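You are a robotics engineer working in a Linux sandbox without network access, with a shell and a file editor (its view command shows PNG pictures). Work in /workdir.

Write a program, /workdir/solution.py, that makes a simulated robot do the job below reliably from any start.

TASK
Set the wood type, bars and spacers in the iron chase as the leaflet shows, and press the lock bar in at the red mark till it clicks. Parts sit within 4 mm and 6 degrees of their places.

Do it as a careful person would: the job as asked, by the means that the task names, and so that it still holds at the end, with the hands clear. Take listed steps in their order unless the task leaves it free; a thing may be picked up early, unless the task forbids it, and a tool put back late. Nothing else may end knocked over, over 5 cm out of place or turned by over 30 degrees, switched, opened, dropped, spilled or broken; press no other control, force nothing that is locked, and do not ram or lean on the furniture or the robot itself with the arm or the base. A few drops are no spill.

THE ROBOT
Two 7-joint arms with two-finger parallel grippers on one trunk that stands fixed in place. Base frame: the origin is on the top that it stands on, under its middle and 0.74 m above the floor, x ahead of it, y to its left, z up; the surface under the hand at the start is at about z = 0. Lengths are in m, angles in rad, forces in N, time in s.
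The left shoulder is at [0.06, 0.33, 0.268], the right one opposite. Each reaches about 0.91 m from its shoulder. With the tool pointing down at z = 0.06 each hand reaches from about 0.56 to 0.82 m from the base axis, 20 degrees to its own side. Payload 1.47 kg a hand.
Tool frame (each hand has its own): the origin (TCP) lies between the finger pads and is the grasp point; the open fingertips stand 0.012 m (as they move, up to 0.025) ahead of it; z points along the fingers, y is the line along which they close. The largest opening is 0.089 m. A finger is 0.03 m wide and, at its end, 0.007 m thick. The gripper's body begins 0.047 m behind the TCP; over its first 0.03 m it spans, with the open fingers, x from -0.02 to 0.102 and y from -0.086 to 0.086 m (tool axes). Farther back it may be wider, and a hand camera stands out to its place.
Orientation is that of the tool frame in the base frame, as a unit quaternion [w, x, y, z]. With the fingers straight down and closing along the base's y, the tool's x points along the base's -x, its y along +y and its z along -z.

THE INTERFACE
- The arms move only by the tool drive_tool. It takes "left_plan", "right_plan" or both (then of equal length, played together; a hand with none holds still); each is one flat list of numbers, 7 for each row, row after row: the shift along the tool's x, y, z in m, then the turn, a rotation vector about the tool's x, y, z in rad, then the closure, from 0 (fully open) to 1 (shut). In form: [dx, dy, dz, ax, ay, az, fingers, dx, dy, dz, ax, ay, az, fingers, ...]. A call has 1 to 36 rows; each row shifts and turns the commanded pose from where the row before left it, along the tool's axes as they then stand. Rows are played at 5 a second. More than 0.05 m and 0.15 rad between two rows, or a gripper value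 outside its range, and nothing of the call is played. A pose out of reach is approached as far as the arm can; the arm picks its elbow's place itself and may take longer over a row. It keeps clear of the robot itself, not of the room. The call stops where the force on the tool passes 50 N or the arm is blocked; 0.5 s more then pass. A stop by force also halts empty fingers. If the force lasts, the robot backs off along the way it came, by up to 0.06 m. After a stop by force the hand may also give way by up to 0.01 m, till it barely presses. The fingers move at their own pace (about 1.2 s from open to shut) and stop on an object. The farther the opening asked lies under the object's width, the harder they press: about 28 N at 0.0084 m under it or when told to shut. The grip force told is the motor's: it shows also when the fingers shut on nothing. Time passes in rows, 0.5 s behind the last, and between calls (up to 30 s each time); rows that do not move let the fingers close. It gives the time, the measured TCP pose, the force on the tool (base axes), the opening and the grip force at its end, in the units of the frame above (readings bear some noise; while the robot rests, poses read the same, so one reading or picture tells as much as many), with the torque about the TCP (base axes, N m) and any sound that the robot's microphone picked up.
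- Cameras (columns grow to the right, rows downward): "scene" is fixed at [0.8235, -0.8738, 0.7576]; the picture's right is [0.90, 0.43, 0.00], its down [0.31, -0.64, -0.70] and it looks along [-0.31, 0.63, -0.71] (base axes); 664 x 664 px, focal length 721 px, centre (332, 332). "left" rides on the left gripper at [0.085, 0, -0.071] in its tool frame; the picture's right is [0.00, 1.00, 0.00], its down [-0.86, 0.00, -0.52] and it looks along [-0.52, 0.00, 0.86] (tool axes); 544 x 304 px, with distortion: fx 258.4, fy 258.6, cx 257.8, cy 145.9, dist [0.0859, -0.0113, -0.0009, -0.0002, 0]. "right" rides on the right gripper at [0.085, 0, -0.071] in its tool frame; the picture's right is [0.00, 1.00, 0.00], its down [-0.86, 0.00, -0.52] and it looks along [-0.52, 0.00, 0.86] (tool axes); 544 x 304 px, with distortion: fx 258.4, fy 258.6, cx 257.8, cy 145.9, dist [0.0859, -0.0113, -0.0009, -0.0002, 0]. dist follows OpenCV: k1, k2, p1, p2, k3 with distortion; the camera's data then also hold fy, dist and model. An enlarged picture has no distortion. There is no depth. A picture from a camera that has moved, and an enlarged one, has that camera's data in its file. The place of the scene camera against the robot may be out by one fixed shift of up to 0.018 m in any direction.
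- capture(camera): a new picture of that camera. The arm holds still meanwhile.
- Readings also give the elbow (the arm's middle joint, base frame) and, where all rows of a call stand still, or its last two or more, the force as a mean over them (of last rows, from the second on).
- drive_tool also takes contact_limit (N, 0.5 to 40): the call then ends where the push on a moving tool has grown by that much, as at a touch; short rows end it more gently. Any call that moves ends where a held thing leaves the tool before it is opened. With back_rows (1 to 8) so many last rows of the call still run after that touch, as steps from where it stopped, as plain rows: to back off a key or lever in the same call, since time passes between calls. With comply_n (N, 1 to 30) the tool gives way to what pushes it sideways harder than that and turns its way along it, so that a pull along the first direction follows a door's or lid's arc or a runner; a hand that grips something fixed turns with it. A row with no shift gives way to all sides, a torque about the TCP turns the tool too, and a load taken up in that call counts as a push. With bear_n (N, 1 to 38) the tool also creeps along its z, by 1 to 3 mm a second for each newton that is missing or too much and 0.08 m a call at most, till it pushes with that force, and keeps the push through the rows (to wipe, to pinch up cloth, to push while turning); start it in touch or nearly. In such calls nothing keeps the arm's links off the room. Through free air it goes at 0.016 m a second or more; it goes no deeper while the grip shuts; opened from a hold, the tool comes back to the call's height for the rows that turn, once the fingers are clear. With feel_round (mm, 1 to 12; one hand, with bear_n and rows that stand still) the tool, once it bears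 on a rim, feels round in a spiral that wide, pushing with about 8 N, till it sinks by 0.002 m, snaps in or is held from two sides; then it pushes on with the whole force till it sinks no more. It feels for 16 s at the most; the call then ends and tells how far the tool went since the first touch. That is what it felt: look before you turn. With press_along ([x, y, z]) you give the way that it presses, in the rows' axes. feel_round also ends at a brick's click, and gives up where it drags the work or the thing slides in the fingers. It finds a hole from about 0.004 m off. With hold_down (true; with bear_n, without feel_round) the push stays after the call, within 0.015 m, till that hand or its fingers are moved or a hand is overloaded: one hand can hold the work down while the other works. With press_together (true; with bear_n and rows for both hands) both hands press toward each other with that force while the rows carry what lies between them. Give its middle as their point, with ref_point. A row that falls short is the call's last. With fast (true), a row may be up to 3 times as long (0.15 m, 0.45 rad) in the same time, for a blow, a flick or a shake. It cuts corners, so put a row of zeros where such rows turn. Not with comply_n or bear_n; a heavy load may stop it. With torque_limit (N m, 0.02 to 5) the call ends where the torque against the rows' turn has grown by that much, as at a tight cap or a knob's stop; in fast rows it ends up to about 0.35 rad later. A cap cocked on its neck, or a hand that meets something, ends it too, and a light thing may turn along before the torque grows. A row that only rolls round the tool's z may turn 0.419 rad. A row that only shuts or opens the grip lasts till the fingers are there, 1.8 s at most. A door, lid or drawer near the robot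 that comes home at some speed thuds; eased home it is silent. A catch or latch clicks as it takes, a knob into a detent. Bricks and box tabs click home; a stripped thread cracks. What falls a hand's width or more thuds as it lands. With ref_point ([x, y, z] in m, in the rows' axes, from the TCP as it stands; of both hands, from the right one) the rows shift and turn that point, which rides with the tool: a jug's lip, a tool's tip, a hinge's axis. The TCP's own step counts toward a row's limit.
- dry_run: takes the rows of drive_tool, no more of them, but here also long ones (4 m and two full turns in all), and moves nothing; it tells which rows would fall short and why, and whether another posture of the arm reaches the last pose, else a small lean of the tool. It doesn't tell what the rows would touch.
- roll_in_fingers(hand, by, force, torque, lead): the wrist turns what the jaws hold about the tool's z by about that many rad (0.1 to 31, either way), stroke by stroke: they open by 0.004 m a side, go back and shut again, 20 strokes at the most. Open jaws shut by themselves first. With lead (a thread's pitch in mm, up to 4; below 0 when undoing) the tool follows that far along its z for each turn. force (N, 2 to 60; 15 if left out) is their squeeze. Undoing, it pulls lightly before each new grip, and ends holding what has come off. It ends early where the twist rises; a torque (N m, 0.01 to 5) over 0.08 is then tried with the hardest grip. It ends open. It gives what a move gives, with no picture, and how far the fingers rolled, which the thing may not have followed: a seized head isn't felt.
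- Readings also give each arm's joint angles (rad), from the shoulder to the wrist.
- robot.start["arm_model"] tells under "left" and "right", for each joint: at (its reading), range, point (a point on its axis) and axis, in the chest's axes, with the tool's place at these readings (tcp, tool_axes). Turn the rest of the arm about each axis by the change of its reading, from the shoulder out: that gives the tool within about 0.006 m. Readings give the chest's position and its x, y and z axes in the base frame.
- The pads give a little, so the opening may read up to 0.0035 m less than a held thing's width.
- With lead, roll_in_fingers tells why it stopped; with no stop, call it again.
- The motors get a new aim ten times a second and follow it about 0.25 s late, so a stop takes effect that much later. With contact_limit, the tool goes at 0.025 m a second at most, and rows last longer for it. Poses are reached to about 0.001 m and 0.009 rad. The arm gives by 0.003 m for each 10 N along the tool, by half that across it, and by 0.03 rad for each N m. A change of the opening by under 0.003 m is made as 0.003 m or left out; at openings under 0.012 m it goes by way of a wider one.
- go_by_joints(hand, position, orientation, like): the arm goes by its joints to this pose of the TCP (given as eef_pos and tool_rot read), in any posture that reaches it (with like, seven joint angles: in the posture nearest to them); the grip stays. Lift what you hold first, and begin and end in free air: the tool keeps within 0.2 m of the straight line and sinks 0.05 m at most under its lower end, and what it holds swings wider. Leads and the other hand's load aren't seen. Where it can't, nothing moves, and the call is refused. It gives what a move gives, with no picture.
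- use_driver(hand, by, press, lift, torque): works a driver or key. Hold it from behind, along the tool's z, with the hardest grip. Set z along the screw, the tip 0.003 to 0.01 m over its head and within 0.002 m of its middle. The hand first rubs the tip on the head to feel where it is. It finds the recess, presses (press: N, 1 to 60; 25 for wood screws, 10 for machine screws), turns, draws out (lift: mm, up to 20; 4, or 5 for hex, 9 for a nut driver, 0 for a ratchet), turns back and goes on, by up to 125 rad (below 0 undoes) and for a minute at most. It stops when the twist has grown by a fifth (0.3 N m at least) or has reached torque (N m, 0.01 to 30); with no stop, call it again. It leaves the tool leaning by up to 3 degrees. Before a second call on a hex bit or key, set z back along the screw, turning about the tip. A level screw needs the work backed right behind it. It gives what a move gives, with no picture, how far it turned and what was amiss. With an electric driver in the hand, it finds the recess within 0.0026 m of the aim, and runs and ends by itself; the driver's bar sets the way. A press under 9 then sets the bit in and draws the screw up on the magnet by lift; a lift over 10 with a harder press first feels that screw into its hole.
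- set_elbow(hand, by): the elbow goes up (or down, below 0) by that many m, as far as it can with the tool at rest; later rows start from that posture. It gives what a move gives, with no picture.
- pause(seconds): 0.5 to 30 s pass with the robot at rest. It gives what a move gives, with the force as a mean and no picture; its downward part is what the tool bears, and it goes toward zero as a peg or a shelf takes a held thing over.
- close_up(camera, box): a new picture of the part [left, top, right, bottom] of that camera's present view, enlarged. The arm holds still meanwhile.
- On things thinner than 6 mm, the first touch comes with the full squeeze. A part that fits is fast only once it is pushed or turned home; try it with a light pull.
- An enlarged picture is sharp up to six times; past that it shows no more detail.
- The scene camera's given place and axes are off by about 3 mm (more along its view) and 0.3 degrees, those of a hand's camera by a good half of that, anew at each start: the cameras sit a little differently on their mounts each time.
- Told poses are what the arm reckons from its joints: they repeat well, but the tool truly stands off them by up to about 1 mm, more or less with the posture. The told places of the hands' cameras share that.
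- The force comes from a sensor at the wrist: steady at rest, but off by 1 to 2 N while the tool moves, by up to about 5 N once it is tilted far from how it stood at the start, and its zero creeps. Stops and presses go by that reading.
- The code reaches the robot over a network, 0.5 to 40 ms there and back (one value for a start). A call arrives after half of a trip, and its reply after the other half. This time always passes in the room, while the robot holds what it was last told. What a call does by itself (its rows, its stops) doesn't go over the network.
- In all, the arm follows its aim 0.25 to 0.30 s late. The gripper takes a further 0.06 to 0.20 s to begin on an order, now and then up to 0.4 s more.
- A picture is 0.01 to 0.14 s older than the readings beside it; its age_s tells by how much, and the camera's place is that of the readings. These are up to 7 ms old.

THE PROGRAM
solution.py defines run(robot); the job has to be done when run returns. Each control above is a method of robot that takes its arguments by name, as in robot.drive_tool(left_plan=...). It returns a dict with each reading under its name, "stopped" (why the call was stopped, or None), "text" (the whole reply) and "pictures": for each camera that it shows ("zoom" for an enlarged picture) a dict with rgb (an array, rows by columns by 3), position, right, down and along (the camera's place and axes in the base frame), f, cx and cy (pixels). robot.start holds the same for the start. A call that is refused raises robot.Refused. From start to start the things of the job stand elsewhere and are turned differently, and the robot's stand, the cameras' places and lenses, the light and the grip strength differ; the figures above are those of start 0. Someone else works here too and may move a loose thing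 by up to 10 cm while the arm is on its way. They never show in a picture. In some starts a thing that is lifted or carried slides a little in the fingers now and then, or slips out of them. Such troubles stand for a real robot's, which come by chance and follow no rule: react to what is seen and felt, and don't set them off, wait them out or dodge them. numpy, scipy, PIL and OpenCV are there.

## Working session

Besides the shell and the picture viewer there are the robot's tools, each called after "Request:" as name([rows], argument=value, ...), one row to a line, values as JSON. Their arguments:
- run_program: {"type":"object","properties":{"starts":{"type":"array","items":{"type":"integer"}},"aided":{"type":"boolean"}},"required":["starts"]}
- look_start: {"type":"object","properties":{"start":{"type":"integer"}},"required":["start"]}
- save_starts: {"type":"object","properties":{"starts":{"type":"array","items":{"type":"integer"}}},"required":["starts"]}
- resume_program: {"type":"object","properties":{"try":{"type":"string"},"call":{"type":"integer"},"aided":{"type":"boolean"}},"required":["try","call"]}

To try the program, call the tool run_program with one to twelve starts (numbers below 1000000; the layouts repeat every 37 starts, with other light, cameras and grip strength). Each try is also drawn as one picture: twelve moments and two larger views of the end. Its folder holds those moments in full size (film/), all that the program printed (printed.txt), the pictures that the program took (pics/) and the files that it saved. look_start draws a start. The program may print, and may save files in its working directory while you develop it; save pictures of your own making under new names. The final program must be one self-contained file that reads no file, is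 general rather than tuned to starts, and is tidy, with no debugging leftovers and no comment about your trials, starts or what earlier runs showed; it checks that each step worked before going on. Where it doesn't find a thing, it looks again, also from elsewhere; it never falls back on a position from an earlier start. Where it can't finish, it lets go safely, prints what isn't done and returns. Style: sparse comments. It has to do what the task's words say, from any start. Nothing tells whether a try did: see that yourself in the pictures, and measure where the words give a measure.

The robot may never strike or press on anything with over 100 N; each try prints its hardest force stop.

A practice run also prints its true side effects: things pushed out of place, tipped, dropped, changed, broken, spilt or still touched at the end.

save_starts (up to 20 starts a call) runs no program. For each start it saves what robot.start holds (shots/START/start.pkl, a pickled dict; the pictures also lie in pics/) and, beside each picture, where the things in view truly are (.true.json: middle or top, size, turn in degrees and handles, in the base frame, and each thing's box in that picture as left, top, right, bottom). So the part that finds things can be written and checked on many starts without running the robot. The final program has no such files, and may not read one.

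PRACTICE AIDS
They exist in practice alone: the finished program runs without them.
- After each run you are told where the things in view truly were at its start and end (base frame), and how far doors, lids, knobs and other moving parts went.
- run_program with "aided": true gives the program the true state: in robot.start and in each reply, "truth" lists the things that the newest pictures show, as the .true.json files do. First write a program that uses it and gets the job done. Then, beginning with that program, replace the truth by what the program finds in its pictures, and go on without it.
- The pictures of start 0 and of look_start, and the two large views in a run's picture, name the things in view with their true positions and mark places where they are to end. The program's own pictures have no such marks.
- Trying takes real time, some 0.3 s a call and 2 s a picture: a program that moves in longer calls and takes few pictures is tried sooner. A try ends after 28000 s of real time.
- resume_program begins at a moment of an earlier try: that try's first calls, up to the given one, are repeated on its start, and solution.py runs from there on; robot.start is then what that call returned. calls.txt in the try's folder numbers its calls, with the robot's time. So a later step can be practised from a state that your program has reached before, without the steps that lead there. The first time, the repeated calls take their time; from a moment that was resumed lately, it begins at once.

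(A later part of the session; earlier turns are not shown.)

```bash
cd /workdir; cat src/10_geometry.py src/30_picture.py src/40_fit.py src/45_things.py
```

```text
"""Sets the OPEN STUDIO forme in the chase and presses the lock bar in."""
import re
from collections import Counter
from contextlib import suppress
from functools import cached_property, lru_cache
from itertools import product

import cv2
import numpy as np
from scipy import ndimage
from scipy.spatial.transform import Rotation

MM = 0.001
DEG = np.pi / 180
X_AXIS, Y_AXIS, UP = np.eye(3)
CORNERS = np.array(list(product((-1, 1), repeat=3)))


class Trouble(Exception):
    """A step did not work."""


class Hopeless(Exception):
    """The job cannot be finished."""


# ---------------------------------------------------------------- geometry

def turn(vector):
    return cv2.Rodrigues(np.asarray(vector, float))[0]


def turn_of(matrix):
    return Rotation.from_matrix(matrix[:3, :3]).as_rotvec()


def pose(position=(0, 0, 0), rotation=(0, 0, 0)):
    T = np.eye(4)
    T[:3, :3] = rotation if np.ndim(rotation) == 2 else turn(rotation)
    T[:3, 3] = position
    return T


def inverse(T):
    return pose(-T[:3, :3].T @ T[:3, 3], T[:3, :3].T)


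def apply(T, points):
    return np.asarray(points, float) @ T[:3, :3].T + T[:3, 3]


def shifted(T, by):
    return pose(T[:3, 3] + by, T[:3, :3])


def unit(v):
    return v / np.maximum(np.linalg.norm(v, axis=-1, keepdims=True), 1e-12)


def lattice(*ticks):
    return np.array(list(product(*ticks)))


def wrap(angle):
    return (angle + np.pi) % (2 * np.pi) - np.pi


def heading_of(T):
    return np.arctan2(T[1, 0], T[0, 0])


def tilt_of(T):
    return np.arccos(np.clip(T[2, 2], -1, 1))


def apart(A, B):
    return np.linalg.norm(A[:3, 3] - B[:3, 3]), np.linalg.norm(turn_of(inverse(A) @ B))


def pointing_down(heading, lean=0.0):
    """Tool axes with x along the heading and the fingers leaning that way."""
    return turn([0, 0, heading]) @ np.diag([1.0, -1.0, -1.0]) @ turn([0, lean, 0])


def box(low, high):
    """A box is (pose of its middle, half sizes); the corners are given in mm."""
    low, high = np.array(low) * MM, np.array(high) * MM
    return pose((low + high) / 2), np.abs(high - low) / 2


def moved(T, boxes):
    return [(T @ B, half) for B, half in boxes]


def clearance(first, second):
    """Least gap between two sets of boxes along their separating axes; below 0 they overlap."""
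    if not first or not second:
        return np.inf
    B, b = np.array([T for T, _ in second]), np.array([h for _, h in second])
    theirs = B[:, :3, :3].transpose(0, 2, 1)
    least = np.inf
    for A, a in first:
        ours = np.broadcast_to(A[:3, :3].T, theirs.shape)
        mixed = np.cross(ours[:, :, None], theirs[:, None]).reshape(-1, 9, 3)
        mixed = np.where(np.linalg.norm(mixed, axis=2, keepdims=True) > 0.05, unit(mixed), ours[:, :1])
        axes = np.concatenate([ours, theirs, mixed], 1)
        gap = (np.abs(np.einsum("nij,nj->ni", axes, B[:, :3, 3] - A[:3, 3])) - np.abs(axes @ A[:3, :3]) @ a
               - np.einsum("nij,nj->ni", np.abs(axes @ B[:, :3, :3]), b))
        least = min(least, gap.max(1).min())
    return least


def distance_to(point, solid):
    T, half = solid
    return np.linalg.norm(np.maximum(np.abs((point - T[:3, 3]) @ T[:3, :3]) - half, 0))


def near(point, boxes, distance):
    return [solid for solid in boxes if distance_to(point, solid) < distance]


def ground_under(point, boxes):
    """The highest top of the level boxes over or under a point."""
    return max(T[2, 3] + half[2] for T, half in boxes
               if T[2, 2] > 0.99 and np.all((np.abs((point - T[:3, 3]) @ T[:3, :3]) < half)[:2]))


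def entry(start, way, solid, grow=0.0):
    """After how many times their way the rays enter the box; infinite if they miss it."""
    T, half = solid
    start, way = (start - T[:3, 3]) @ T[:3, :3], way @ T[:3, :3] + 1e-12
    a, b = (-half - grow - start) / way, (half + grow - start) / way
    enter, leave = np.minimum(a, b).max(-1), np.maximum(a, b).min(-1)
    return np.where((enter < leave) & (leave > 0), enter, np.inf)


def hidden(points, eye, boxes):
    """Which of the points the boxes hide from the eye."""
    result = np.zeros(len(points), bool)
    for solid in boxes:
        result |= entry(points, eye - points, solid, -0.2 * MM) < 1
    return result


# ---------------------------------------------------------------- pictures

class Eye:
    """What is learnt about the hand camera: how it sits on its mount, and how it shows the bare table."""

    def __init__(self):
        self.offset, self.white = np.eye(4), np.zeros(3, np.float32)

    def balance(self, picture):
        logs = np.log(cv2.GaussianBlur(picture.values, (0, 0), 1.5))[picture.free > 0]
        bright = logs[logs.mean(1) >= np.median(logs.mean(1))]
        warmth = bright[:, 0] - bright[:, 2]
        self.white = np.median(bright[warmth <= np.median(warmth)], 0)


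def ramp(x, none, full):
    return np.clip((x - none) / (full - none), 0, 1)


def sample(layer, pixels):
    if pixels.ndim == 2:
        return sample(layer, pixels[None])[0]
    return cv2.remap(layer, pixels.astype(np.float32), None, cv2.INTER_LINEAR, borderMode=cv2.BORDER_REPLICATE)


class Picture:
    def __init__(self, shot, eye, tcp, opening, masked=True):
        axes = Rotation.from_matrix(np.column_stack([shot["right"], shot["down"], shot["along"]])).as_matrix()
        self.tool = pose(tcp, axes @ CAMERA_MOUNT[:3, :3].T)
        self.f, self.middle = shot["f"], np.array([shot["cx"], shot["cy"]]) - 0.5
        self.rgb, self.eye, self.opening = np.asarray(shot["rgb"], np.uint8), eye, opening
        self.fingers = moved(self.tool, finger_boxes(opening)) if masked else []

    @property
    def camera(self):
        return self.tool @ CAMERA_MOUNT @ self.eye.offset

    @property
    def origin(self):
        return self.camera[:3, 3]

    def pixels(self, points):
        seen = apply(inverse(self.camera), points)
        return self.middle + self.f * seen[..., :2] / np.maximum(seen[..., 2:], 0.01)

    @cached_property
    def rays(self):
        pixels = np.dstack(np.meshgrid(*map(np.arange, self.rgb.shape[1::-1])))
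        return unit(np.dstack([(pixels - self.middle) / self.f, np.ones(self.rgb.shape[:2])])) @ self.camera[:3, :3].T

    def shows(self, points):
        pixels = self.pixels(points)
        inside = np.all((pixels > 1) & (pixels < np.array(self.rgb.shape[1::-1]) - 2), -1)
        return inside & (self.read(self.free, points) > 0.99)

    def read(self, layer, points):
        return sample(layer, self.pixels(points))

    @cached_property
    def free(self):
        """1 where the fingers do not cover the picture."""
        free = np.ones(self.rgb.shape[:2], np.float32)
        for T, half in self.fingers:
            corners = self.pixels(apply(T, CORNERS * (half + 1.5 * MM)))
            cv2.fillConvexPoly(free, cv2.convexHull(np.clip(corners, -20000, 20000).astype(np.int32)), 0)
        return free

    @cached_property
    def values(self):
        return self.rgb.astype(np.float32) + 6

    @cached_property
    def layers(self):
        """How much each pixel looks like each material."""
        logs = np.log(cv2.GaussianBlur(self.values, (0, 0), 0.6)) - self.eye.white
        light, red, yellow = logs.mean(2), logs[..., 0] - logs[..., 1], logs[..., 1] - logs[..., 2]
        grey = ramp(red, 0.21, 0.13) * ramp(yellow, 0.24, 0.13)
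        pale = ramp(yellow, 0.08, 0.16) * ramp(red, 0.28, 0.2) * ramp(yellow - red, 0, 0.05) * ramp(light, -1.35, -1.1)
        return {
            "ink": grey * ramp(light, -0.65, -1.0),
            "iron": grey * ramp(light, -0.5, -0.8),
            "amber": ramp(red, 0.16, 0.23) * ramp(yellow, 0.28, 0.4) * ramp(yellow - red, -0.02, 0.08),
            "brown": (ramp(light, -0.55, -0.8) * ramp(red, 0.11, 0.17) * ramp(yellow - red, 0.16, 0.07)
                      * ramp(red - yellow, 0.35, 0.25)),
            "red": ramp(red - yellow, 0.22, 0.4),
            "pale": pale,
            "sheen": light + 0.4 * ramp(yellow, 0.05, 0.18)}

# ---------------------------------------------------------------- fitting shapes to pictures

class Shape:
    """Edges of a thing, each with the change of colour that is met on crossing it inward."""

    def __init__(self, solids, *edges):
        self.solids = solids
        rows = [row for group in edges for row in group]
        self.points, self.along, self.inward, self.normals, self.change = (np.array(x, float) for x in zip(*rows))


def edge(a, b, inward, normals, change, spacing):
    length = np.linalg.norm(b - a)
    count = max(1, int(length / (spacing * MM)))
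    return [(a + (b - a) * (i + 0.5) / count, (b - a) / length, inward, normals, change) for i in range(count)]


def silhouette(solid, change, spacing=3):
    (T, half), axes, rows = solid, np.eye(3), []
    for i, a, b in product(range(3), (-1, 1), (-1, 1)):
        first, second = a * axes[i - 1], b * axes[i - 2]
        middle, reach = T[:3, 3] + (first + second) * half, axes[i] * (half - MM)
        rows += edge(middle - reach, middle + reach, -first - second, (first, second), change, spacing)
    return rows


def outline(corners, height, change, spacing=3, rim=False):
    """A level polygon (mm) with its inside on the left; a rim counts only where it hides its wall."""
    corners, rows = np.c_[corners, np.full(len(corners), height)] * MM, []
    for a, b in zip(corners, np.roll(corners, -1, 0)):
        inward = np.cross(UP, unit(b - a))
        rows += edge(a, b, inward, (UP, inward if rim else -UP), change, spacing)
    return rows


def rectangle(left, front, right, back):
    return [(left, front), (right, front), (right, back), (left, back)]


def edges_seen(picture, shape, T, reach, others=()):
    """For each edge point in view: its place, the way across it, how far off it is seen, and how clearly."""
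    R, origin = T[:3, :3], picture.origin
    points = apply(T, shape.points)
    facing = np.einsum("nkj,nj->nk", shape.normals, (points - origin) @ R) < 0
    keep = (facing[:, 0] != facing[:, 1]) & picture.shows(points)
    keep[keep] = ~hidden(points[keep], origin, moved(T, shape.solids) + list(others))
    points, along, change = points[keep], shape.along[keep] @ R.T, shape.change[keep]
    if not len(points):
        return points, points, np.zeros(0), np.zeros(0)
    across = unit(np.cross(points - origin, along))
    across *= np.sign(np.sum(across * (shape.inward[keep] @ R.T), 1) + 1e-12)[:, None]
    pixel = np.linalg.norm(points - origin, axis=1).mean() / picture.f
    reach = max(reach, 1.5 * pixel)
    steps, step = np.linspace(-2 * reach, 2 * reach, 41, retstep=True)
    middle = picture.pixels(points)
    aside, ahead = (picture.pixels(points + MM * way) - middle for way in (across, along))
    lines = middle[:, None] + steps[:, None] / MM * aside[:, None]
    profile = sum(sample(picture.values, lines + k * ahead[:, None]) for k in (-0.7, 0, 0.7))
    blur = max(0.7 * pixel / step, 1.0)
    smooth, level = (cv2.GaussianBlur(profile, (0, 1), width, borderType=cv2.BORDER_REPLICATE)
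                     for width in (blur, 5 * blur))
    slope = np.gradient(smooth, axis=1) * 2.5 * blur / level
    strength = np.where(change.any(1)[:, None], np.einsum("nsc,nc->ns", slope, change), np.linalg.norm(slope, axis=2))
    before, here, after = strength[:, :-2], strength[:, 1:-1], strength[:, 2:]
    merit = np.where((here > before) & (here >= after), here, 0) * np.exp(-0.5 * (steps[1:-1] / reach) ** 2)
    best = np.arange(len(points)), merit.argmax(1)
    a, b, c = before[best], here[best], after[best]
    offset = steps[1:-1][best[1]] + step * np.clip(0.5 * (a - c) / np.minimum(a - 2 * b + c, -1e-9), -1, 1)
    return points, across, offset, np.clip(merit[best] / 0.12, 0, 1)


def trust(offset, clearness, reach):
    return np.sqrt(clearness / (1 + (offset / (0.5 * reach)) ** 2))


def fingertips(opening):
    y, z, x, rows = opening / 2, tip_ahead(opening) - 2 * MM, FINGER_HALF_WIDTH + 0.2 * MM, []
    for side in (-1, 1):
        inner = np.array([[-11 * MM, side * y, z], [11 * MM, side * y, z]])
        end = np.array([[x, side * (y + 3 * MM), z], [x, side * (y + 6 * MM), z]])
        rows += edge(*inner, side * Y_AXIS, (UP, -UP), DARKER, 0.7) + edge(*end, -X_AXIS, (UP, -UP), DARKER, 0.15)
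    return Shape([], rows)


def calibrate(eye, T, of_chase, of_fingers):
    """Fits the camera's seat on the hand together with the place of the chase."""
    def rows_of(picture, shape, at, reach, weight):
        points, across, offset, clearness = edges_seen(picture, shape, at, reach * MM)
        way, ray = across @ picture.camera[:3, :3], apply(inverse(picture.camera), points)
        own = np.c_[across, np.cross(points - T[:3, 3], across)[:, 2]] * (at is T)
        return weight * np.c_[own, -way, np.cross(way, ray), offset] * trust(offset, clearness, reach * MM)[:, None]

    coarse = [(CHASE_OUTSIDE, reach) for reach in (12, 9, 6, 5, 4, 3, 2, 1.5)]
    fine = [(CHASE, reach) for reach in (1.5, 1.5, 1, 0.8, 0.6, 0.6, 0.6)]
    for shape, reach in coarse + fine:
        firm = np.r_[0.01, 0.01, 0.01, 0.001, np.repeat([0.1, 0.3], 3) * max(reach, 1) ** 2]
        rows = [np.c_[np.diag(firm), -firm * np.r_[0, 0, 0, 0, eye.offset[:3, 3], turn_of(eye.offset)]]]
        rows += [rows_of(picture, shape, T, reach, 1) for picture in of_chase]
        rows += [rows_of(picture, fingertips(picture.opening), picture.tool, min(reach, 3), 3)
                 for picture in of_fingers]
        rows = np.vstack(rows)
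        x = np.linalg.lstsq(rows[:, :-1], rows[:, -1], rcond=None)[0]
        T = pose(T[:3, 3] + x[:3], turn(x[3] * UP) @ T[:3, :3])
        eye.offset = eye.offset @ pose(x[4:7], x[7:])
    return T


FREE, LEVEL, FLAT = np.zeros((0, 6)), np.eye(6)[3:5], np.eye(6)[2:5]


def fit(shape, T, pictures, reaches, others=(), held=FREE):
    """Moves a pose till the shape's edges lie on those in the pictures, but not along the held twists."""
    firm = np.vstack([np.diag(np.repeat([0.3, 0.01], 3)), 100 * held])
    for reach in reaches:
        rows = [np.c_[firm, np.zeros(len(firm))]]
        for picture in pictures:
            points, across, offset, clearness = edges_seen(picture, shape, T, reach * MM, others)
            rows.append(np.c_[across, np.cross(points - T[:3, 3], across), offset]
                        * trust(offset, clearness, reach * MM)[:, None])
        rows = np.vstack(rows)
        x = np.linalg.lstsq(rows[:, :-1], rows[:, -1], rcond=None)[0]
        T = pose(T[:3, 3] + x[:3], turn(x[3:]) @ T[:3, :3])
    return T


def support(shape, T, pictures, others=(), reach=1.0):
    """The share of the edges in view that the pictures show where they should be, and their number."""
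    found = [edges_seen(picture, shape, T, reach * MM, others)[2:] for picture in pictures] + [([], [])]
    offset, clearness = (np.concatenate(x) for x in zip(*found))
    hits = np.minimum(2 * clearness, 1) * np.exp(-0.5 * (offset / (0.8 * reach * MM)) ** 2)
    return hits.sum() / max(len(hits), 1), len(hits)

# ---------------------------------------------------------------- the things of the job

ANY, LIGHTER, DARKER, IRON = (0, 0, 0), (0.3, 0.6, 0.1), (-0.3, -0.6, -0.1), (-0.3, -1, 0.9)
INKED, AMBER, BROWN, RED = (-0.7, -0.3, 0), (0.7, 0, -0.7), (0.4, -0.4, -0.6), (0.5, -0.9, 0)

# The chase's frame lies on the middle of its floor: x along the rows, y away from the red mark.
RIM, HALF_DEPTH = 13 * MM, 81 * MM
CHASE_BODY = box([-89, -95, -5], [89, 95, 13])
WALLS = [box([-89, -95, -5], [-75, 95, 13]), box([75, -95, -5], [89, 95, 13]),
         box([-89, -95, -5], [89, -81, 13]), box([-89, 81, -5], [89, 95, 13])]
BRASS = [box([side * 76, -80, 0], [side * 88.5, -61, 13.1]) for side in (-1, 1)]
CHASE_OUTSIDE = Shape(WALLS, silhouette(CHASE_BODY, IRON, 4))
CHASE = Shape(WALLS, [row for row in silhouette(CHASE_BODY, DARKER, 4) if row[0][2] > 0],
              outline(rectangle(-75, -81, 75, 81), 0, LIGHTER, 4),
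              outline(rectangle(-75, -81, 75, 81), 13, LIGHTER, 4, rim=True),
              outline(rectangle(-40.3, -92.3, 40.3, -83.7), 13, RED))

# Width of each block and the mirrored face of its letter as seen from above, in mm.
TYPE = {
    "O": (26.8, "0,20.7 -3.9,20.3 -7.7,18.6 -10.3,15.4 -11.5,11 -11.5,-11 -10.3,-15.4 -7.7,-18.6 -3.9,-20.3 0,-20.7 "
                "3.9,-20.3 7.7,-18.6 10.3,-15.4 11.5,-11 11.5,11 10.3,15.4 7.7,18.6 3.9,20.3 | "
                "0,13.4 1.7,12.6 2.3,10.5 2.3,-10.5 1.7,-12.6 0,-13.4 -1.7,-12.6 -2.3,-10.5 -2.3,10.5 -1.7,12.6"),
    "P": (26.8, "-1.7,20.7 -6.1,19.7 -9,17.6 -10.9,13.6 -11.4,10.4 -11.4,5.9 -10.2,0.3 -8.6,-2 -6.1,-3.5 -2,-4.2 "
                "2.2,-4.2 2.2,-20.7 11.4,-20.7 11.4,20.7 | 2.2,13.2 2.2,3.2 -0.8,3.5 -2.1,5.5 -2.1,10.7 -0.8,12.9"),
    "E": (23.2, "9.7,20.7 -9,20.7 -9,12.9 0.2,12.9 0.2,4.5 -8.6,4.5 -8.6,-3.2 0.2,-3.2 0.2,-12.8 -9.7,-12.8 "
                "-9.7,-20.7 9.7,-20.7"),
    "N": (27.0, "-11.5,20.7 -11.5,-20.7 -2.3,-20.7 2.2,-1 2.6,-20.7 11.5,-20.7 11.5,20.7 2.3,20.7 -2.2,1 -2.6,20.7"),
    "S": (26.6, "1.7,20.7 -2.2,20.6 -7,19.1 -9.8,16 -10.9,12.4 -11,8.8 -1.8,8.8 -1.7,12.1 0.3,13.4 2.3,12 2,9.6 "
                "-6.9,1.3 -10.3,-3.2 -11.4,-6.7 -11.3,-11.1 -9.6,-16.6 -7,-19.3 -2.2,-20.7 4.3,-20.2 7.9,-18.6 "
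                "10.4,-15.4 11.3,-11.2 11.3,-5.3 2.4,-5.3 2.3,-11.8 0,-13.5 -2.1,-12 -2.2,-8 1.2,-3.4 7.1,1.6 "
                "10.1,5.2 11.2,8.5 11.1,12.6 9.5,16.9 6.5,19.5"),
    "T": (24.7, "10.3,20.7 -10.3,20.7 -10.3,12.9 -4.7,12.9 -4.7,-20.7 4.7,-20.7 4.7,12.9 10.3,12.9"),
    "U": (26.7, "-11.4,20.7 -11.4,-10.8 -10.5,-14.8 -7.9,-18.5 -4.2,-20.3 0,-20.7 4.2,-20.3 7.9,-18.5 10.5,-14.8 "
                "11.4,-10.8 11.4,20.7 2.4,20.7 2.4,-10.7 1.6,-12.7 0,-13.3 -1.6,-12.7 -2.4,-10.7 -2.4,20.7"),
    "D": (27.1, "11.6,20.7 -2.6,20.7 -6.1,19.9 -9,18.2 -10.8,15.4 -11.6,11.5 -11.6,-11.5 -10.6,-15.4 -8.6,-18.4 "
                "-6.1,-19.9 -2.6,-20.7 11.6,-20.7 | 2.3,13.5 2.3,-13.5 -0.8,-13.3 -2.3,-11.3 -2.3,11.3 -0.8,13.3"),
    "I": (14.0, "-4.5,20.7 -4.5,-20.7 4.5,-20.7 4.5,20.7"),
}


def skin(solid, spacing=4 * MM):
    """Points spread over the faces of a box, with the faces' normals and the area that each stands for."""
    (T, half), rows = solid, []
    counts = np.round(2 * half / spacing)
    for i, side in product(range(3), (-1, 1)):
        ticks = [h * (2 * np.arange(n) + 1 - n) / n for h, n in zip(half, counts)]
        ticks[i] = [side * half[i]]
        area = np.delete(2 * half / counts, i).prod()
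        rows += [(apply(T, point), side * np.eye(3)[i], area) for point in product(*ticks)]
    return [np.array(x) for x in zip(*rows)]


class Kind:
    """A sort of part, in a frame at its middle whose axes are those of the chase once it is set."""

    def __init__(self, name, size):
        self.name, self.size, self.half = name, np.array(size) * MM, np.array(size) * MM / 2
        self.letter, self.long, self.two_way = name in TYPE, size[0] > 100, name not in tuple("PESTUD")
        self.material = {"spacer": "pale", "bar": "brown", "lock": "red"}.get(name, "amber")
        x, y, z = np.array(size) / 2
        self.solids = [box([-x, -y, -z], [x, y, z])]
        body = box([-x, -y, -z], [x, y, z - 3 * self.letter])
        if self.letter:
            self.face = [np.array([xy.split(",") for xy in loop.split()], float) for loop in TYPE[name][1].split("|")]
            relief = box([*self.face[0].min(0), z - 3], [*self.face[0].max(0), z])
            edges = [outline(loop, z, INKED, 2.5) for loop in self.face]
            self.shape, self.top = Shape([body, relief], silhouette(body, AMBER), *edges), Shape([body, relief], *edges)
            self.grid = lattice(np.arange(-x + 0.3, x, 0.8), np.arange(-y + 0.3, y, 0.8), [z]) * MM
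            self.inked = self.inks(self.grid[:, 0], self.grid[:, 1])
            self.margins = lattice(np.linspace(-0.6 * x, 0.6 * x, 7), (0.7 - y, y - 0.7), [z - 3]) * MM, UP
        elif name == "lock":
            self.solids = [box([-x, -y, -z], [x, y, 13 - z]), box([-40, -6, 13 - z], [40, 6, z])]
            body = self.solids[1]
            self.shape = self.top = Shape(self.solids, silhouette(body, RED, 2),
                                          outline(rectangle(-x, -y, x, y), 13 - z, ANY, 4))
        else:
            self.shape = self.top = Shape(self.solids, silhouette(body, BROWN if self.long else ANY),
                                          outline(rectangle(-x, -y, x, y), z, ANY, 6 if self.long else 3))
        self.skin = skin(body)

    def inks(self, x, y, blur=MM):
        """How much ink the letter's face has at these places."""
        sheet = np.zeros((400, 400), np.float32)
        cv2.fillPoly(sheet, [np.round(loop * 5 + 200).astype(np.int32) for loop in self.face], 1)
        sheet = cv2.blur(sheet, (round(blur / MM * 5),) * 2)
        return ndimage.map_coordinates(sheet, [y / MM * 5 + 200, x / MM * 5 + 200], order=1)


KINDS = {name: Kind(name, (width, 45, 23)) for name, (width, _) in TYPE.items()}
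KINDS.update(spacer=Kind("spacer", (21, 45, 17)), bar=Kind("bar", (148, 16, 17)), lock=Kind("lock", (148, 20, 22)))
```

```bash
cd /workdir; cat src/50_find.py src/55_hunt.py
```

```text
# ---------------------------------------------------------------- finding things

CELL = 2 * MM
HALF_TURN = pose(rotation=np.pi * UP)
ON_SIDE, ON_END = pose(rotation=np.pi / 2 * Y_AXIS), pose(rotation=np.pi / 2 * X_AXIS)
ROLLED = {"spacer": [ON_SIDE], "lock": [pose([0, side * 6.5 * MM, 0], side * np.pi / 2 * X_AXIS) for side in (-1, 1)]}


class Part:
    def __init__(self, kind, T, score=1.0):
        self.kind, self.T, self.score = kind, T, score

    @property
    def place(self):
        return self.T[:3, 3]

    @property
    def solids(self):
        return moved(self.T, self.kind.solids)

    @property
    def flat(self):
        return np.abs(self.T[2, :3]).max() > 0.99999

    @property
    def toppled(self):
        return tilt_of(self.T) > 35 * DEG

    @property
    def credit(self):
        """The score, less for poses that are seldom met: on a side, and more so on end."""
        return self.score - 0.08 * self.toppled - 0.12 * (abs(self.T[2, 1]) > 0.9)


def solids_of(parts):
    return [solid for part in parts for solid in part.solids]


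def stencil_axes(reach, angle, cell=CELL):
    """The x and y, in mm, of a square stencil's cells in a frame turned by the angle."""
    y, x = np.mgrid[-reach:reach + 1, -reach:reach + 1] * cell / MM
    return x * np.cos(angle) + y * np.sin(angle), y * np.cos(angle) - x * np.sin(angle)


def within(x, y, half_x, half_y):
    return ramp(np.abs(x), half_x + 1, half_x - 1) * ramp(np.abs(y), half_y + 1, half_y - 1)


def contrast(plus, minus):
    return plus / plus.sum() - minus / minus.sum()


def stencil(name, angle):
    """The kernels, one a layer, that answer to a thing seen from above."""
    if name in TYPE:
        x, y = stencil_axes(16, angle)
        ink = KINDS[name].inks(x * MM, y * MM)
        return [contrast(ink, within(x, y, KINDS[name].half[0] / MM + 3, 25.5) * (1 - ink))]
    if name in ("spacer", "spacer's end"):
        x, y = stencil_axes(14, angle)
        half = np.array((10.5, 22.5) if name == "spacer" else (11.5, 9.3))
        down, right = np.gradient(within(x, y, *half))
        total, inside = np.hypot(down, right).sum(), within(x, y, *half - 4.5)
        return [down / total, right / total, -0.7 * inside / inside.sum()]
    if name == "chase":
        x, y = stencil_axes(32, angle, 2.5 * CELL)
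        body, mark = within(x, y, 89, 95), within(x, y + 88, 40, 6)
        frame, surround = body - within(x, y, 75, 81), within(x, y, 105, 111) - within(x, y, 93, 99)
        return [contrast(frame, surround), 0.5 * mark / mark.sum()]
    length, width = {"bar": (74, 8), "lock": (40, 6)}[name]
    x, y = stencil_axes(max(length, width) // 2 + 8, angle)
    ends = within(x, y, length + 9, width) - within(x, y, length + 2, width)
    flanks = within(x, y, length, width + 10) - within(x, y, length, width + 4)
    return [contrast(within(x, y, length, width), ends / ends.sum() + flanks / flanks.sum())]


@lru_cache(None)
def stencils(names, step):
    labels = [(name, angle * DEG) for name in names
              for angle in range(0, 360 if name in ("P", "E", "T", "U", "chase") else 180, step)]
    return labels, np.array([stencil(*label) for label in labels], np.float32)


class Ground:
    """A picture laid out on a level plane round a point."""

    def __init__(self, picture, middle, radius, wanted, cell=CELL):
        ticks = np.arange(-radius, radius, cell)
        x, y = np.meshgrid(middle[0] + ticks, middle[1] + ticks)
        points = np.dstack([x, y, np.full_like(x, middle[2])])
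        seen = picture.shows(points)
        crop = (ndimage.find_objects(seen.astype(np.uint8)) or [np.s_[:2, :2]])[0]
        self.picture, self.points, self.seen, self.cell = picture, points[crop], seen[crop], cell
        self.wanted = self.seen & wanted(self.points)
        self.blur = 0.4 * cell * picture.f / np.linalg.norm(middle - picture.origin)

    def layer(self, name, width=0.0):
        values = self.picture.read(cv2.GaussianBlur(self.picture.layers[name], (0, 0), self.blur), self.points)
        return ndimage.gaussian_filter(values * self.seen, width / self.cell)

    def search(self, names, step, layers, allowed, least):
        """The local best matches of the things' stencils as (score, name, pose), the best first."""
        labels, kernels = stencils(tuple(names), step)
        reach = kernels.shape[-1] // 2
        padded = np.pad(np.array(layers, np.float32), ((0, 0), (reach, reach), (reach, reach)))
        windows = np.lib.stride_tricks.sliding_window_view(padded, kernels.shape[1:])[0]
        best, which = np.zeros(self.seen.shape), np.zeros(self.seen.shape, int)
        cells = np.argwhere(allowed & self.wanted)
        for first in range(0, len(cells), 300):
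            at = tuple(cells[first:first + 300].T)
            scores = windows[at].reshape(len(at[0]), -1) @ kernels.reshape(len(labels), -1).T
            best[at], which[at] = scores.max(1), scores.argmax(1)
        tops = zip(*np.nonzero((best > least) & (best == ndimage.maximum_filter(best, 9))))
        found = [(best[at], labels[which[at]][0], pose(self.points[at], labels[which[at]][1] * UP)) for at in tops]
        return sorted(found, key=lambda seed: -seed[0])

    def seeds(self):
        layer = self.layer
        slope = np.array(np.gradient(layer("sheen"))) * ndimage.binary_erosion(self.seen)
        slope /= np.hypot(np.hypot(*slope), 0.05)
        inked = (layer("amber", 12 * MM) > 0.02) & (layer("ink", 8 * MM) > 0.15)
        pale = [*slope, np.hypot(*slope)], layer("pale", 6 * MM) > 0.8, 0.3
        seeds = (self.search(TYPE, 10, [layer("ink")], inked, 0.4)
                 + self.search(["bar"], 3, [layer("brown")], layer("brown", 3 * MM) > 0.6, 0.45)
                 + self.search(["lock"], 5, [layer("red")], layer("red", 2 * MM) > 0.5, 0.45)
                 + self.search(["spacer"], 6, *pale)[:5])
        for score, _, top in self.search(["spacer's end"], 10, *pale)[:2]:
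            ray = self.picture.origin - top[:3, 3]
            seeds.append((score - 0.5, "spacer", shifted(top, ray * 25 * MM / ray[2]) @ ON_END))
        return seeds


def likeness(kind, T, pictures, others):
    """How well the pictures show this letter's face at the pose; None if the face is turned away."""
    points, scores = apply(T, kind.grid), []
    for picture in pictures:
        keep = picture.shows(points) & ~hidden(points, picture.origin, others)
        if keep.mean() > 0.7 and unit(picture.origin - T[:3, 3]) @ T[:3, 2] > 0.35:
            red, inked = picture.read(picture.values, points[keep])[:, 0], kind.inked[keep]
            ink = ramp(red / np.percentile(red, 25), 2.3, 1.1)
            scores.append(np.mean((ink - ink.mean()) * (inked - inked.mean())) / (ink.std() * inked.std() + 0.003))
    return np.mean(scores) if scores else None


def colouring(kind, T, pictures, others, surface=None):
    """The share of the part's faces in view that have its colour."""
    points, normals = surface or kind.skin[:2]
    points, normals, values = apply(T, points), normals @ T[:3, :3].T, [np.zeros(1)]
    for picture in pictures:
        keep = (np.sum(unit(picture.origin - points) * normals, 1) > 0.3) & picture.shows(points)
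        keep[keep] = ~hidden(points[keep], picture.origin, moved(T, kind.shape.solids) + others)
        if keep.any():
            values.append(picture.read(picture.layers[kind.material], points[keep]))
    return np.concatenate(values).mean() if len(values) > 1 else 0.5


def ends_shown(kind, T, picture, others):
    """Whether both ends of a long part have its colour; its sides would fit just as well further along."""
    points, normals, _ = kind.skin
    ends = [side * points[:, 0] > points[:, 0].max() - 7 * MM for side in (-1, 1)]
    return all(colouring(kind, T, [picture], others, (points[end], normals[end])) > 0.15 for end in ends)


def judge(kind, T, pictures, others=(), shape=None):
    """A score from 0 to 1 for the claim that such a part lies at the pose."""
    others, shape = near(T[:3, 3], others, 0.11), shape or kind.shape
    share, count = support(shape, T, pictures, others)
    looks = likeness(kind, T, pictures, others) if kind.letter else None
    looks = colouring(kind, T, pictures, others) if looks is None else looks
    return min(share, looks + 0.1) * min(1.0, count / (0.3 * len(shape.points)))


def read_letter(kind, T, pictures, others):
    """Which letter the block at the pose is and which way round, judged in the picture that shows it best."""
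    def sharpness(picture):
        ray = picture.origin - T[:3, 3]
        return picture.shows(apply(T, kind.grid)).mean() ** 4 * picture.f * (ray @ T[:3, 2]) / (ray @ ray)

    best = [max(pictures, key=sharpness)]
    seen = fit(kind.shape, T, best, (1.5, 1), others)
    claims = [(KINDS[name], flip) for name in TYPE for flip in (np.eye(4), HALF_TURN)[:1 if KINDS[name].two_way else 2]]
    claims.sort(key=lambda claim: -(likeness(claim[0], seen @ claim[1], best, others) or 0))
    scores = [likeness(kind, fit(kind.shape, seen @ flip, best, (1.5, 1), others), best, others) or 0
              for kind, flip in claims[:3]]
    kind, flip = claims[np.argmax(scores)]
    return kind, T @ flip


def showing(kind, T, pictures):
    return [picture for picture in pictures if picture.shows(apply(T, kind.shape.points)).mean() > 0.3]


def settle(kind, T, pictures, others, reaches=(4, 3, 2, 1.5, 1)):
    """Refines a guess and scores it; a letter that lies face up is read anew."""
    others = near(T[:3, 3], others, 0.11)
    T = fit(kind.shape, T, pictures, reaches, others)
    if kind.letter and not Part(kind, T).toppled and likeness(kind, T, pictures, others) is not None:
        kind, T = read_letter(kind, T, pictures, others)
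        T = fit(kind.shape, T, pictures, (1.5, 1, 1), others)
    return Part(kind, T, judge(kind, T, pictures, others))


def grow(kind, top, picture, pictures, others):
    """Makes a part of a seed, whose height one picture leaves open."""
    T = shifted(top, -(np.abs(top[2, :3]) @ kind.half) * UP)
    heights = T[2, 3] + np.arange(-12, 13, 4) * MM
    T = fit(kind.shape, T, [picture], (5, 4, 3), near(top[:3, 3], others, 0.11), LEVEL)
    pictures, ray = showing(kind, T, pictures), unit(T[:3, 3] - picture.origin)
    if not pictures:
        return Part(kind, T, 0.0)
    tries = [shifted(T, ray * (height - T[2, 3]) / ray[2]) for height in heights]
    T = max(tries, key=lambda T: support(kind.shape, T, pictures, reach=2.5)[0])
    return settle(kind, T, pictures, others)


def laid_flat(part, picture, pictures, fixed):
    """The part lying flat on what is under it, or None if the pictures do not bear that out."""
    T, kind, ray = part.T, part.kind, unit(part.place - picture.origin)
    axis = np.abs(T[2, :3]).argmax()
    up, rise = T[:3, axis] * np.sign(T[2, axis]), ground_under(part.place, fixed) + kind.half[axis] - T[2, 3]
    if abs(rise) > (6 if len(pictures) > 1 else 20) * MM or up[2] < np.cos(14 * DEG):
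        return None
    T = pose(part.place + ray * rise / ray[2], turn(unit(np.cross(up, UP)) * np.arccos(min(up[2], 1))) @ T[:3, :3])
    T = fit(kind.shape, T, pictures, (3, 2, 1.5, 1, 1), near(part.place, fixed, 0.11), FLAT)
    flat = Part(kind, T, judge(kind, T, pictures, fixed))
    return flat if flat.score > max(part.score - 0.18, 0.45) and clearance(flat.solids, fixed) > -2.5 * MM else None


def resting(part, picture, pictures, fixed, others):
    """The part as it rests on what is known, or None if it cannot lie there."""
    if part.score < 0.45 or clearance(part.solids, fixed) < -5 * MM:
        return None
    flat = laid_flat(part, picture, showing(part.kind, part.T, pictures), fixed)
    borne = clearance(part.solids, [solid for solid in fixed if solid[0][2, 2] > 0.99] + others) < 5 * MM
    # Grain and paint on the board look much like a spacer's edges, so a spacer has to be plain to see.
    if part.kind.name == "spacer":
        leaning = borne and abs(part.T[2, 1]) < 0.9
        return flat if flat and flat.score > 0.7 else part if leaning and part.score > 0.85 else None
    return flat or (part if borne else None)


def find_parts(pictures, middle, radius, fixed, wanted):
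    """The parts that the pictures show lying more or less flat round a point, apart from the fixed solids."""
    parts = []
    seeds = [(seed, picture) for picture in pictures for seed in Ground(picture, middle, radius, wanted).seeds()]
    seeds.sort(key=lambda x: (x[0][1] == "spacer", -x[0][0]))
    for (_, name, top), picture in seeds:
        known = solids_of(part for part in parts if part.score > 0.68)
        # Over the rim only a bar's seed counts; the others there come from the chase itself.
        taken = known + (near(top[:3, 3], fixed, 1.5 * MM) if name == "bar" else fixed)
        if near(top[:3, 3] - 5 * MM * UP, taken, 3 * MM):
            continue
        part = grow(KINDS[name], top, picture, pictures, fixed + known)
        ways = ROLLED.get(name, []) if part.score < 0.8 else []
        claims = [part] + [grow(part.kind, top @ way, picture, pictures, fixed + known) for way in ways]
        claims = filter(None, (resting(claim, picture, pictures, fixed, known) for claim in claims))
        part = max(claims, key=lambda claim: claim.credit, default=None)
        rivals = [other for other in parts if part and clearance(part.solids, other.solids) < -4 * MM]
        if part and all(part.credit > other.credit for other in rivals):
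            parts = [other for other in parts if other not in rivals] + [part]
    return parts


# ---------------------------------------------------------------- finding what has tumbled

class Comparison:
    """A picture beside what the known things alone would show: how much of a material, and how much black."""

    def __init__(self, picture, material, scenery, parts):
        self.picture, rays, self.stacks = picture, picture.rays, {}
        self.seen = np.dstack([picture.layers[material], picture.layers["iron"]])
        self.depth, self.known = np.ones(rays.shape[:2], np.float32), np.zeros_like(self.seen)
        things = [(solid, stuff, None) for stuff, solids in scenery.items() for solid in solids]
        for solid, stuff, part in things + [(part.solids[0], part.kind.material, part) for part in parts]:
            corners = picture.pixels(apply(solid[0], CORNERS * solid[1]))[:, ::-1].clip(0, 9999).astype(int)
            crop = tuple(map(slice, corners.min(0), corners.max(0) + 2)) if part else np.s_[:, :]
            depth, colour = entry(picture.origin, rays[crop], solid), (stuff == material, stuff == "iron")
            nearer = depth < self.depth[crop]
            if part and part.kind.letter:
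                x, y, z = apply(inverse(part.T), picture.origin + depth[nearer, None] * rays[crop][nearer]).T
                ink = part.kind.inks(x, y) * (z > part.kind.half[2] - 3 * MM)
                colour = np.c_[colour[0] * (1 - ink), ink]
            self.depth[crop][nearer], self.known[crop][nearer] = depth[nearer], colour

    def blurred(self, layer, width):
        return cv2.GaussianBlur(layer, (0, 0), width * self.picture.f / np.median(self.depth))

    def surprises(self):
        """Places where much more of the material is seen than is known, as (how much, point behind it)."""
        excess = np.maximum(self.seen - cv2.dilate(self.known, np.ones((3, 3))), 0)[..., 0] * self.picture.free
        excess = self.blurred(excess, 6 * MM)
        peaks = (excess > 0.22) & (excess == cv2.dilate(excess, np.ones((31, 31))))
        return zip(excess[peaks], self.picture.origin + self.depth[peaks, None] * self.picture.rays[peaks])

    def gain(self, points, normals, ink, faces, blur):
        """How much better the picture is explained with each set of surface points, each face being lit evenly."""
        if blur not in self.stacks:
            seen, mask = self.blurred(self.seen, blur), self.seen[..., 0] + 1e-4
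            amiss = np.sum((seen - self.blurred(self.known, blur)) ** 2, 2)
            depth = cv2.dilate(self.depth, np.ones((3, 3))) * np.pad(self.picture.free[1:-1, 1:-1], 1)
            light = np.log(self.picture.values[..., 0] / 128)
            light = self.blurred(light * mask, blur / 2) / self.blurred(mask, blur / 2)
            self.stacks[blur] = np.dstack([seen, amiss, depth, light])
        rays = self.picture.origin.astype(np.float32) - points
        distance = np.sqrt(np.einsum("npi,npi->np", rays, rays))
        material, black, amiss, depth, light = np.moveaxis(self.picture.read(self.stacks[blur], points), -1, 0)
        area = np.maximum(np.einsum("npi,npi->np", rays, normals), 0) / distance * (distance < depth + 2 * MM)
        weight, total, squares = ((area * material * light ** power) @ faces for power in range(3))
        uneven = np.sum(squares - total ** 2 / (weight + 1e-3), 1)
        return np.sum(area * (amiss - (material + ink - 1) ** 2 - (black - ink) ** 2), 1) - 6 * uneven


class Search:
    """Finds the poses, lying anyhow near a point, in which a part explains the pictures best."""

    def __init__(self, kind, point, comparisons, solids):
        self.kind, self.point, self.comparisons = kind, point, comparisons
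        points, normals, areas = kind.skin
        if kind.letter:
            fine = skin(kind.solids[0], 2.3 * MM)
            sides, face = normals[:, 2] < 1, fine[1][:, 2] == 1
            points, normals, areas = (np.r_[a[sides], b[face]] for a, b in zip(kind.skin, fine))
            points[:, 2] -= (normals[:, 2] == 1) * 3 * MM * (1 - kind.inks(*points.T[:2]))
        self.points, self.areas, self.on_top = points.astype(np.float32), areas / (4 * MM) ** 2, normals[:, 2] == 1
        self.normals = (normals * self.areas[:, None]).astype(np.float32)
        self.faces = np.c_[normals > 0, normals < 0].astype(np.float32)
        self.faces[:, 2] *= not kind.letter
        self.corner, ticks = point[:2] - 0.14, np.arange(0, 0.28, CELL)
        above = np.dstack([*np.meshgrid(*(self.corner[:, None] + ticks)), np.full((len(ticks),) * 2, 0.1)])
        ground = 0.1 - np.min([entry(above, -UP, solid) for solid in near(point, solids, 0.15)], 0)
        self.ground = cv2.erode(ground.astype(np.float32), np.ones((3, 3)))

    def merit(self, turns, places, blur=MM):
        R, areas = turns.astype(np.float32).transpose(0, 2, 1), self.areas
        at, normals = self.points @ R + places[:, None].astype(np.float32), self.normals @ R
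        ink = self.on_top * self.kind.inks(*self.points.T[:2], 3 * blur) if self.kind.letter else 0
        gap = (at[..., 2] - sample(self.ground, (at[..., :2] - self.corner) / CELL)) / MM
        sunk, afloat, lying = np.maximum(-gap - 1, 0) @ areas, np.maximum(gap.min(1) - 3, 0), np.exp(-gap ** 2) @ areas
        gain = sum(each.gain(at, normals, ink, self.faces, blur) for each in self.comparisons)
        return 2 * gain / len(self.comparisons) - 0.5 * sunk - 2 * afloat + 0.2 * lying

    def merit_of(self, T):
        return self.merit(T[None, :3, :3], T[None, :3, 3])[0]

    def best(self):
        rng, count, cube = np.random.default_rng(0), 3000, Rotation.create_group("O")
        level = Rotation.from_rotvec(np.outer(rng.uniform(0, 7, count), UP)) * cube[rng.integers(24, size=count)]
        leans = Rotation.from_rotvec(rng.normal(size=(count, 3)) * rng.choice([0, 0.3], (count, 1)))
        turns = (leans * level).as_matrix()
        toward = unit(np.mean([each.picture.origin for each in self.comparisons], 0) - self.point)
        places = self.point + np.outer(rng.uniform(5, 35, count) * MM, toward) + rng.normal(size=(count, 3)) * 7 * MM
        scores = self.merit(turns, places, 3 * MM)
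        for kept, spread, blur in [(80, 1, 3)] * 8 + [(40, 0.6, 2)] * 8 + [(16, 0.35, 1)] * 8 + [(8, 0.15, 1)] * 5:
            brood = 800 // kept
            parents = np.repeat(np.argsort(-scores)[:kept], brood)
            steps = rng.normal(size=(800, 6)) * rng.uniform(0, spread, (800, 1))
            steps[::brood] = 0
            turns = Rotation.from_rotvec(0.27 * steps[:, :3]).as_matrix() @ turns[parents]
            places = places[parents] + 4 * MM * steps[:, 3:]
            scores = self.merit(turns, places, blur * MM)
            best = scores.reshape(kept, brood).argmax(1) + np.arange(0, 800, brood)
            turns, places, scores = turns[best], places[best], scores[best]
            # Of poses that are turned alike only the best is bred on.
            y, z = turns[..., 1], turns[..., 2]
            scores -= 1000 * np.any((z @ z.T > 0.96) & (np.abs(y @ y.T) > 0.96) & (scores > scores[:, None]), 1)
        return [pose(places[i], turns[i]) for i in np.flatnonzero(scores > max(0.7 * scores.max(), 25))]


def hunt(kind, pictures, scenery, parts, wanted):
    """Looks for a part lying anyhow where the pictures show more of its material than the known things have."""
    comparisons = [Comparison(picture, kind.material, scenery, parts) for picture in pictures]
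    solids = [solid for group in scenery.values() for solid in group] + solids_of(parts)
    points, found = [], []
    for _, point in sorted((x for each in comparisons for x in each.surprises()), key=lambda x: -x[0]):
        if len(points) < 3 and wanted(point) and all(np.linalg.norm(point - other) > 0.035 for other in points):
            points.append(point)
    for search in (Search(kind, point, comparisons, solids) for point in points):
        for T in search.best():
            views, others = showing(kind, T, pictures), near(T[:3, 3], solids, 0.11)
            if not views:
                continue
            if not kind.letter and T[2, 2] < 0:
                T = T @ ON_SIDE @ ON_SIDE
            part = settle(kind, T, views, others, (2, 1.5, 1, 1))
            part = laid_flat(part, views[0], views, solids) or part
            if part.score > 0.45 and clearance(part.solids, solids) > -5 * MM:
                found.append((part.score + 0.15 * part.flat + search.merit_of(part.T) / 80, part))
    return max(found, key=lambda x: x[0])[1] if found else None
```

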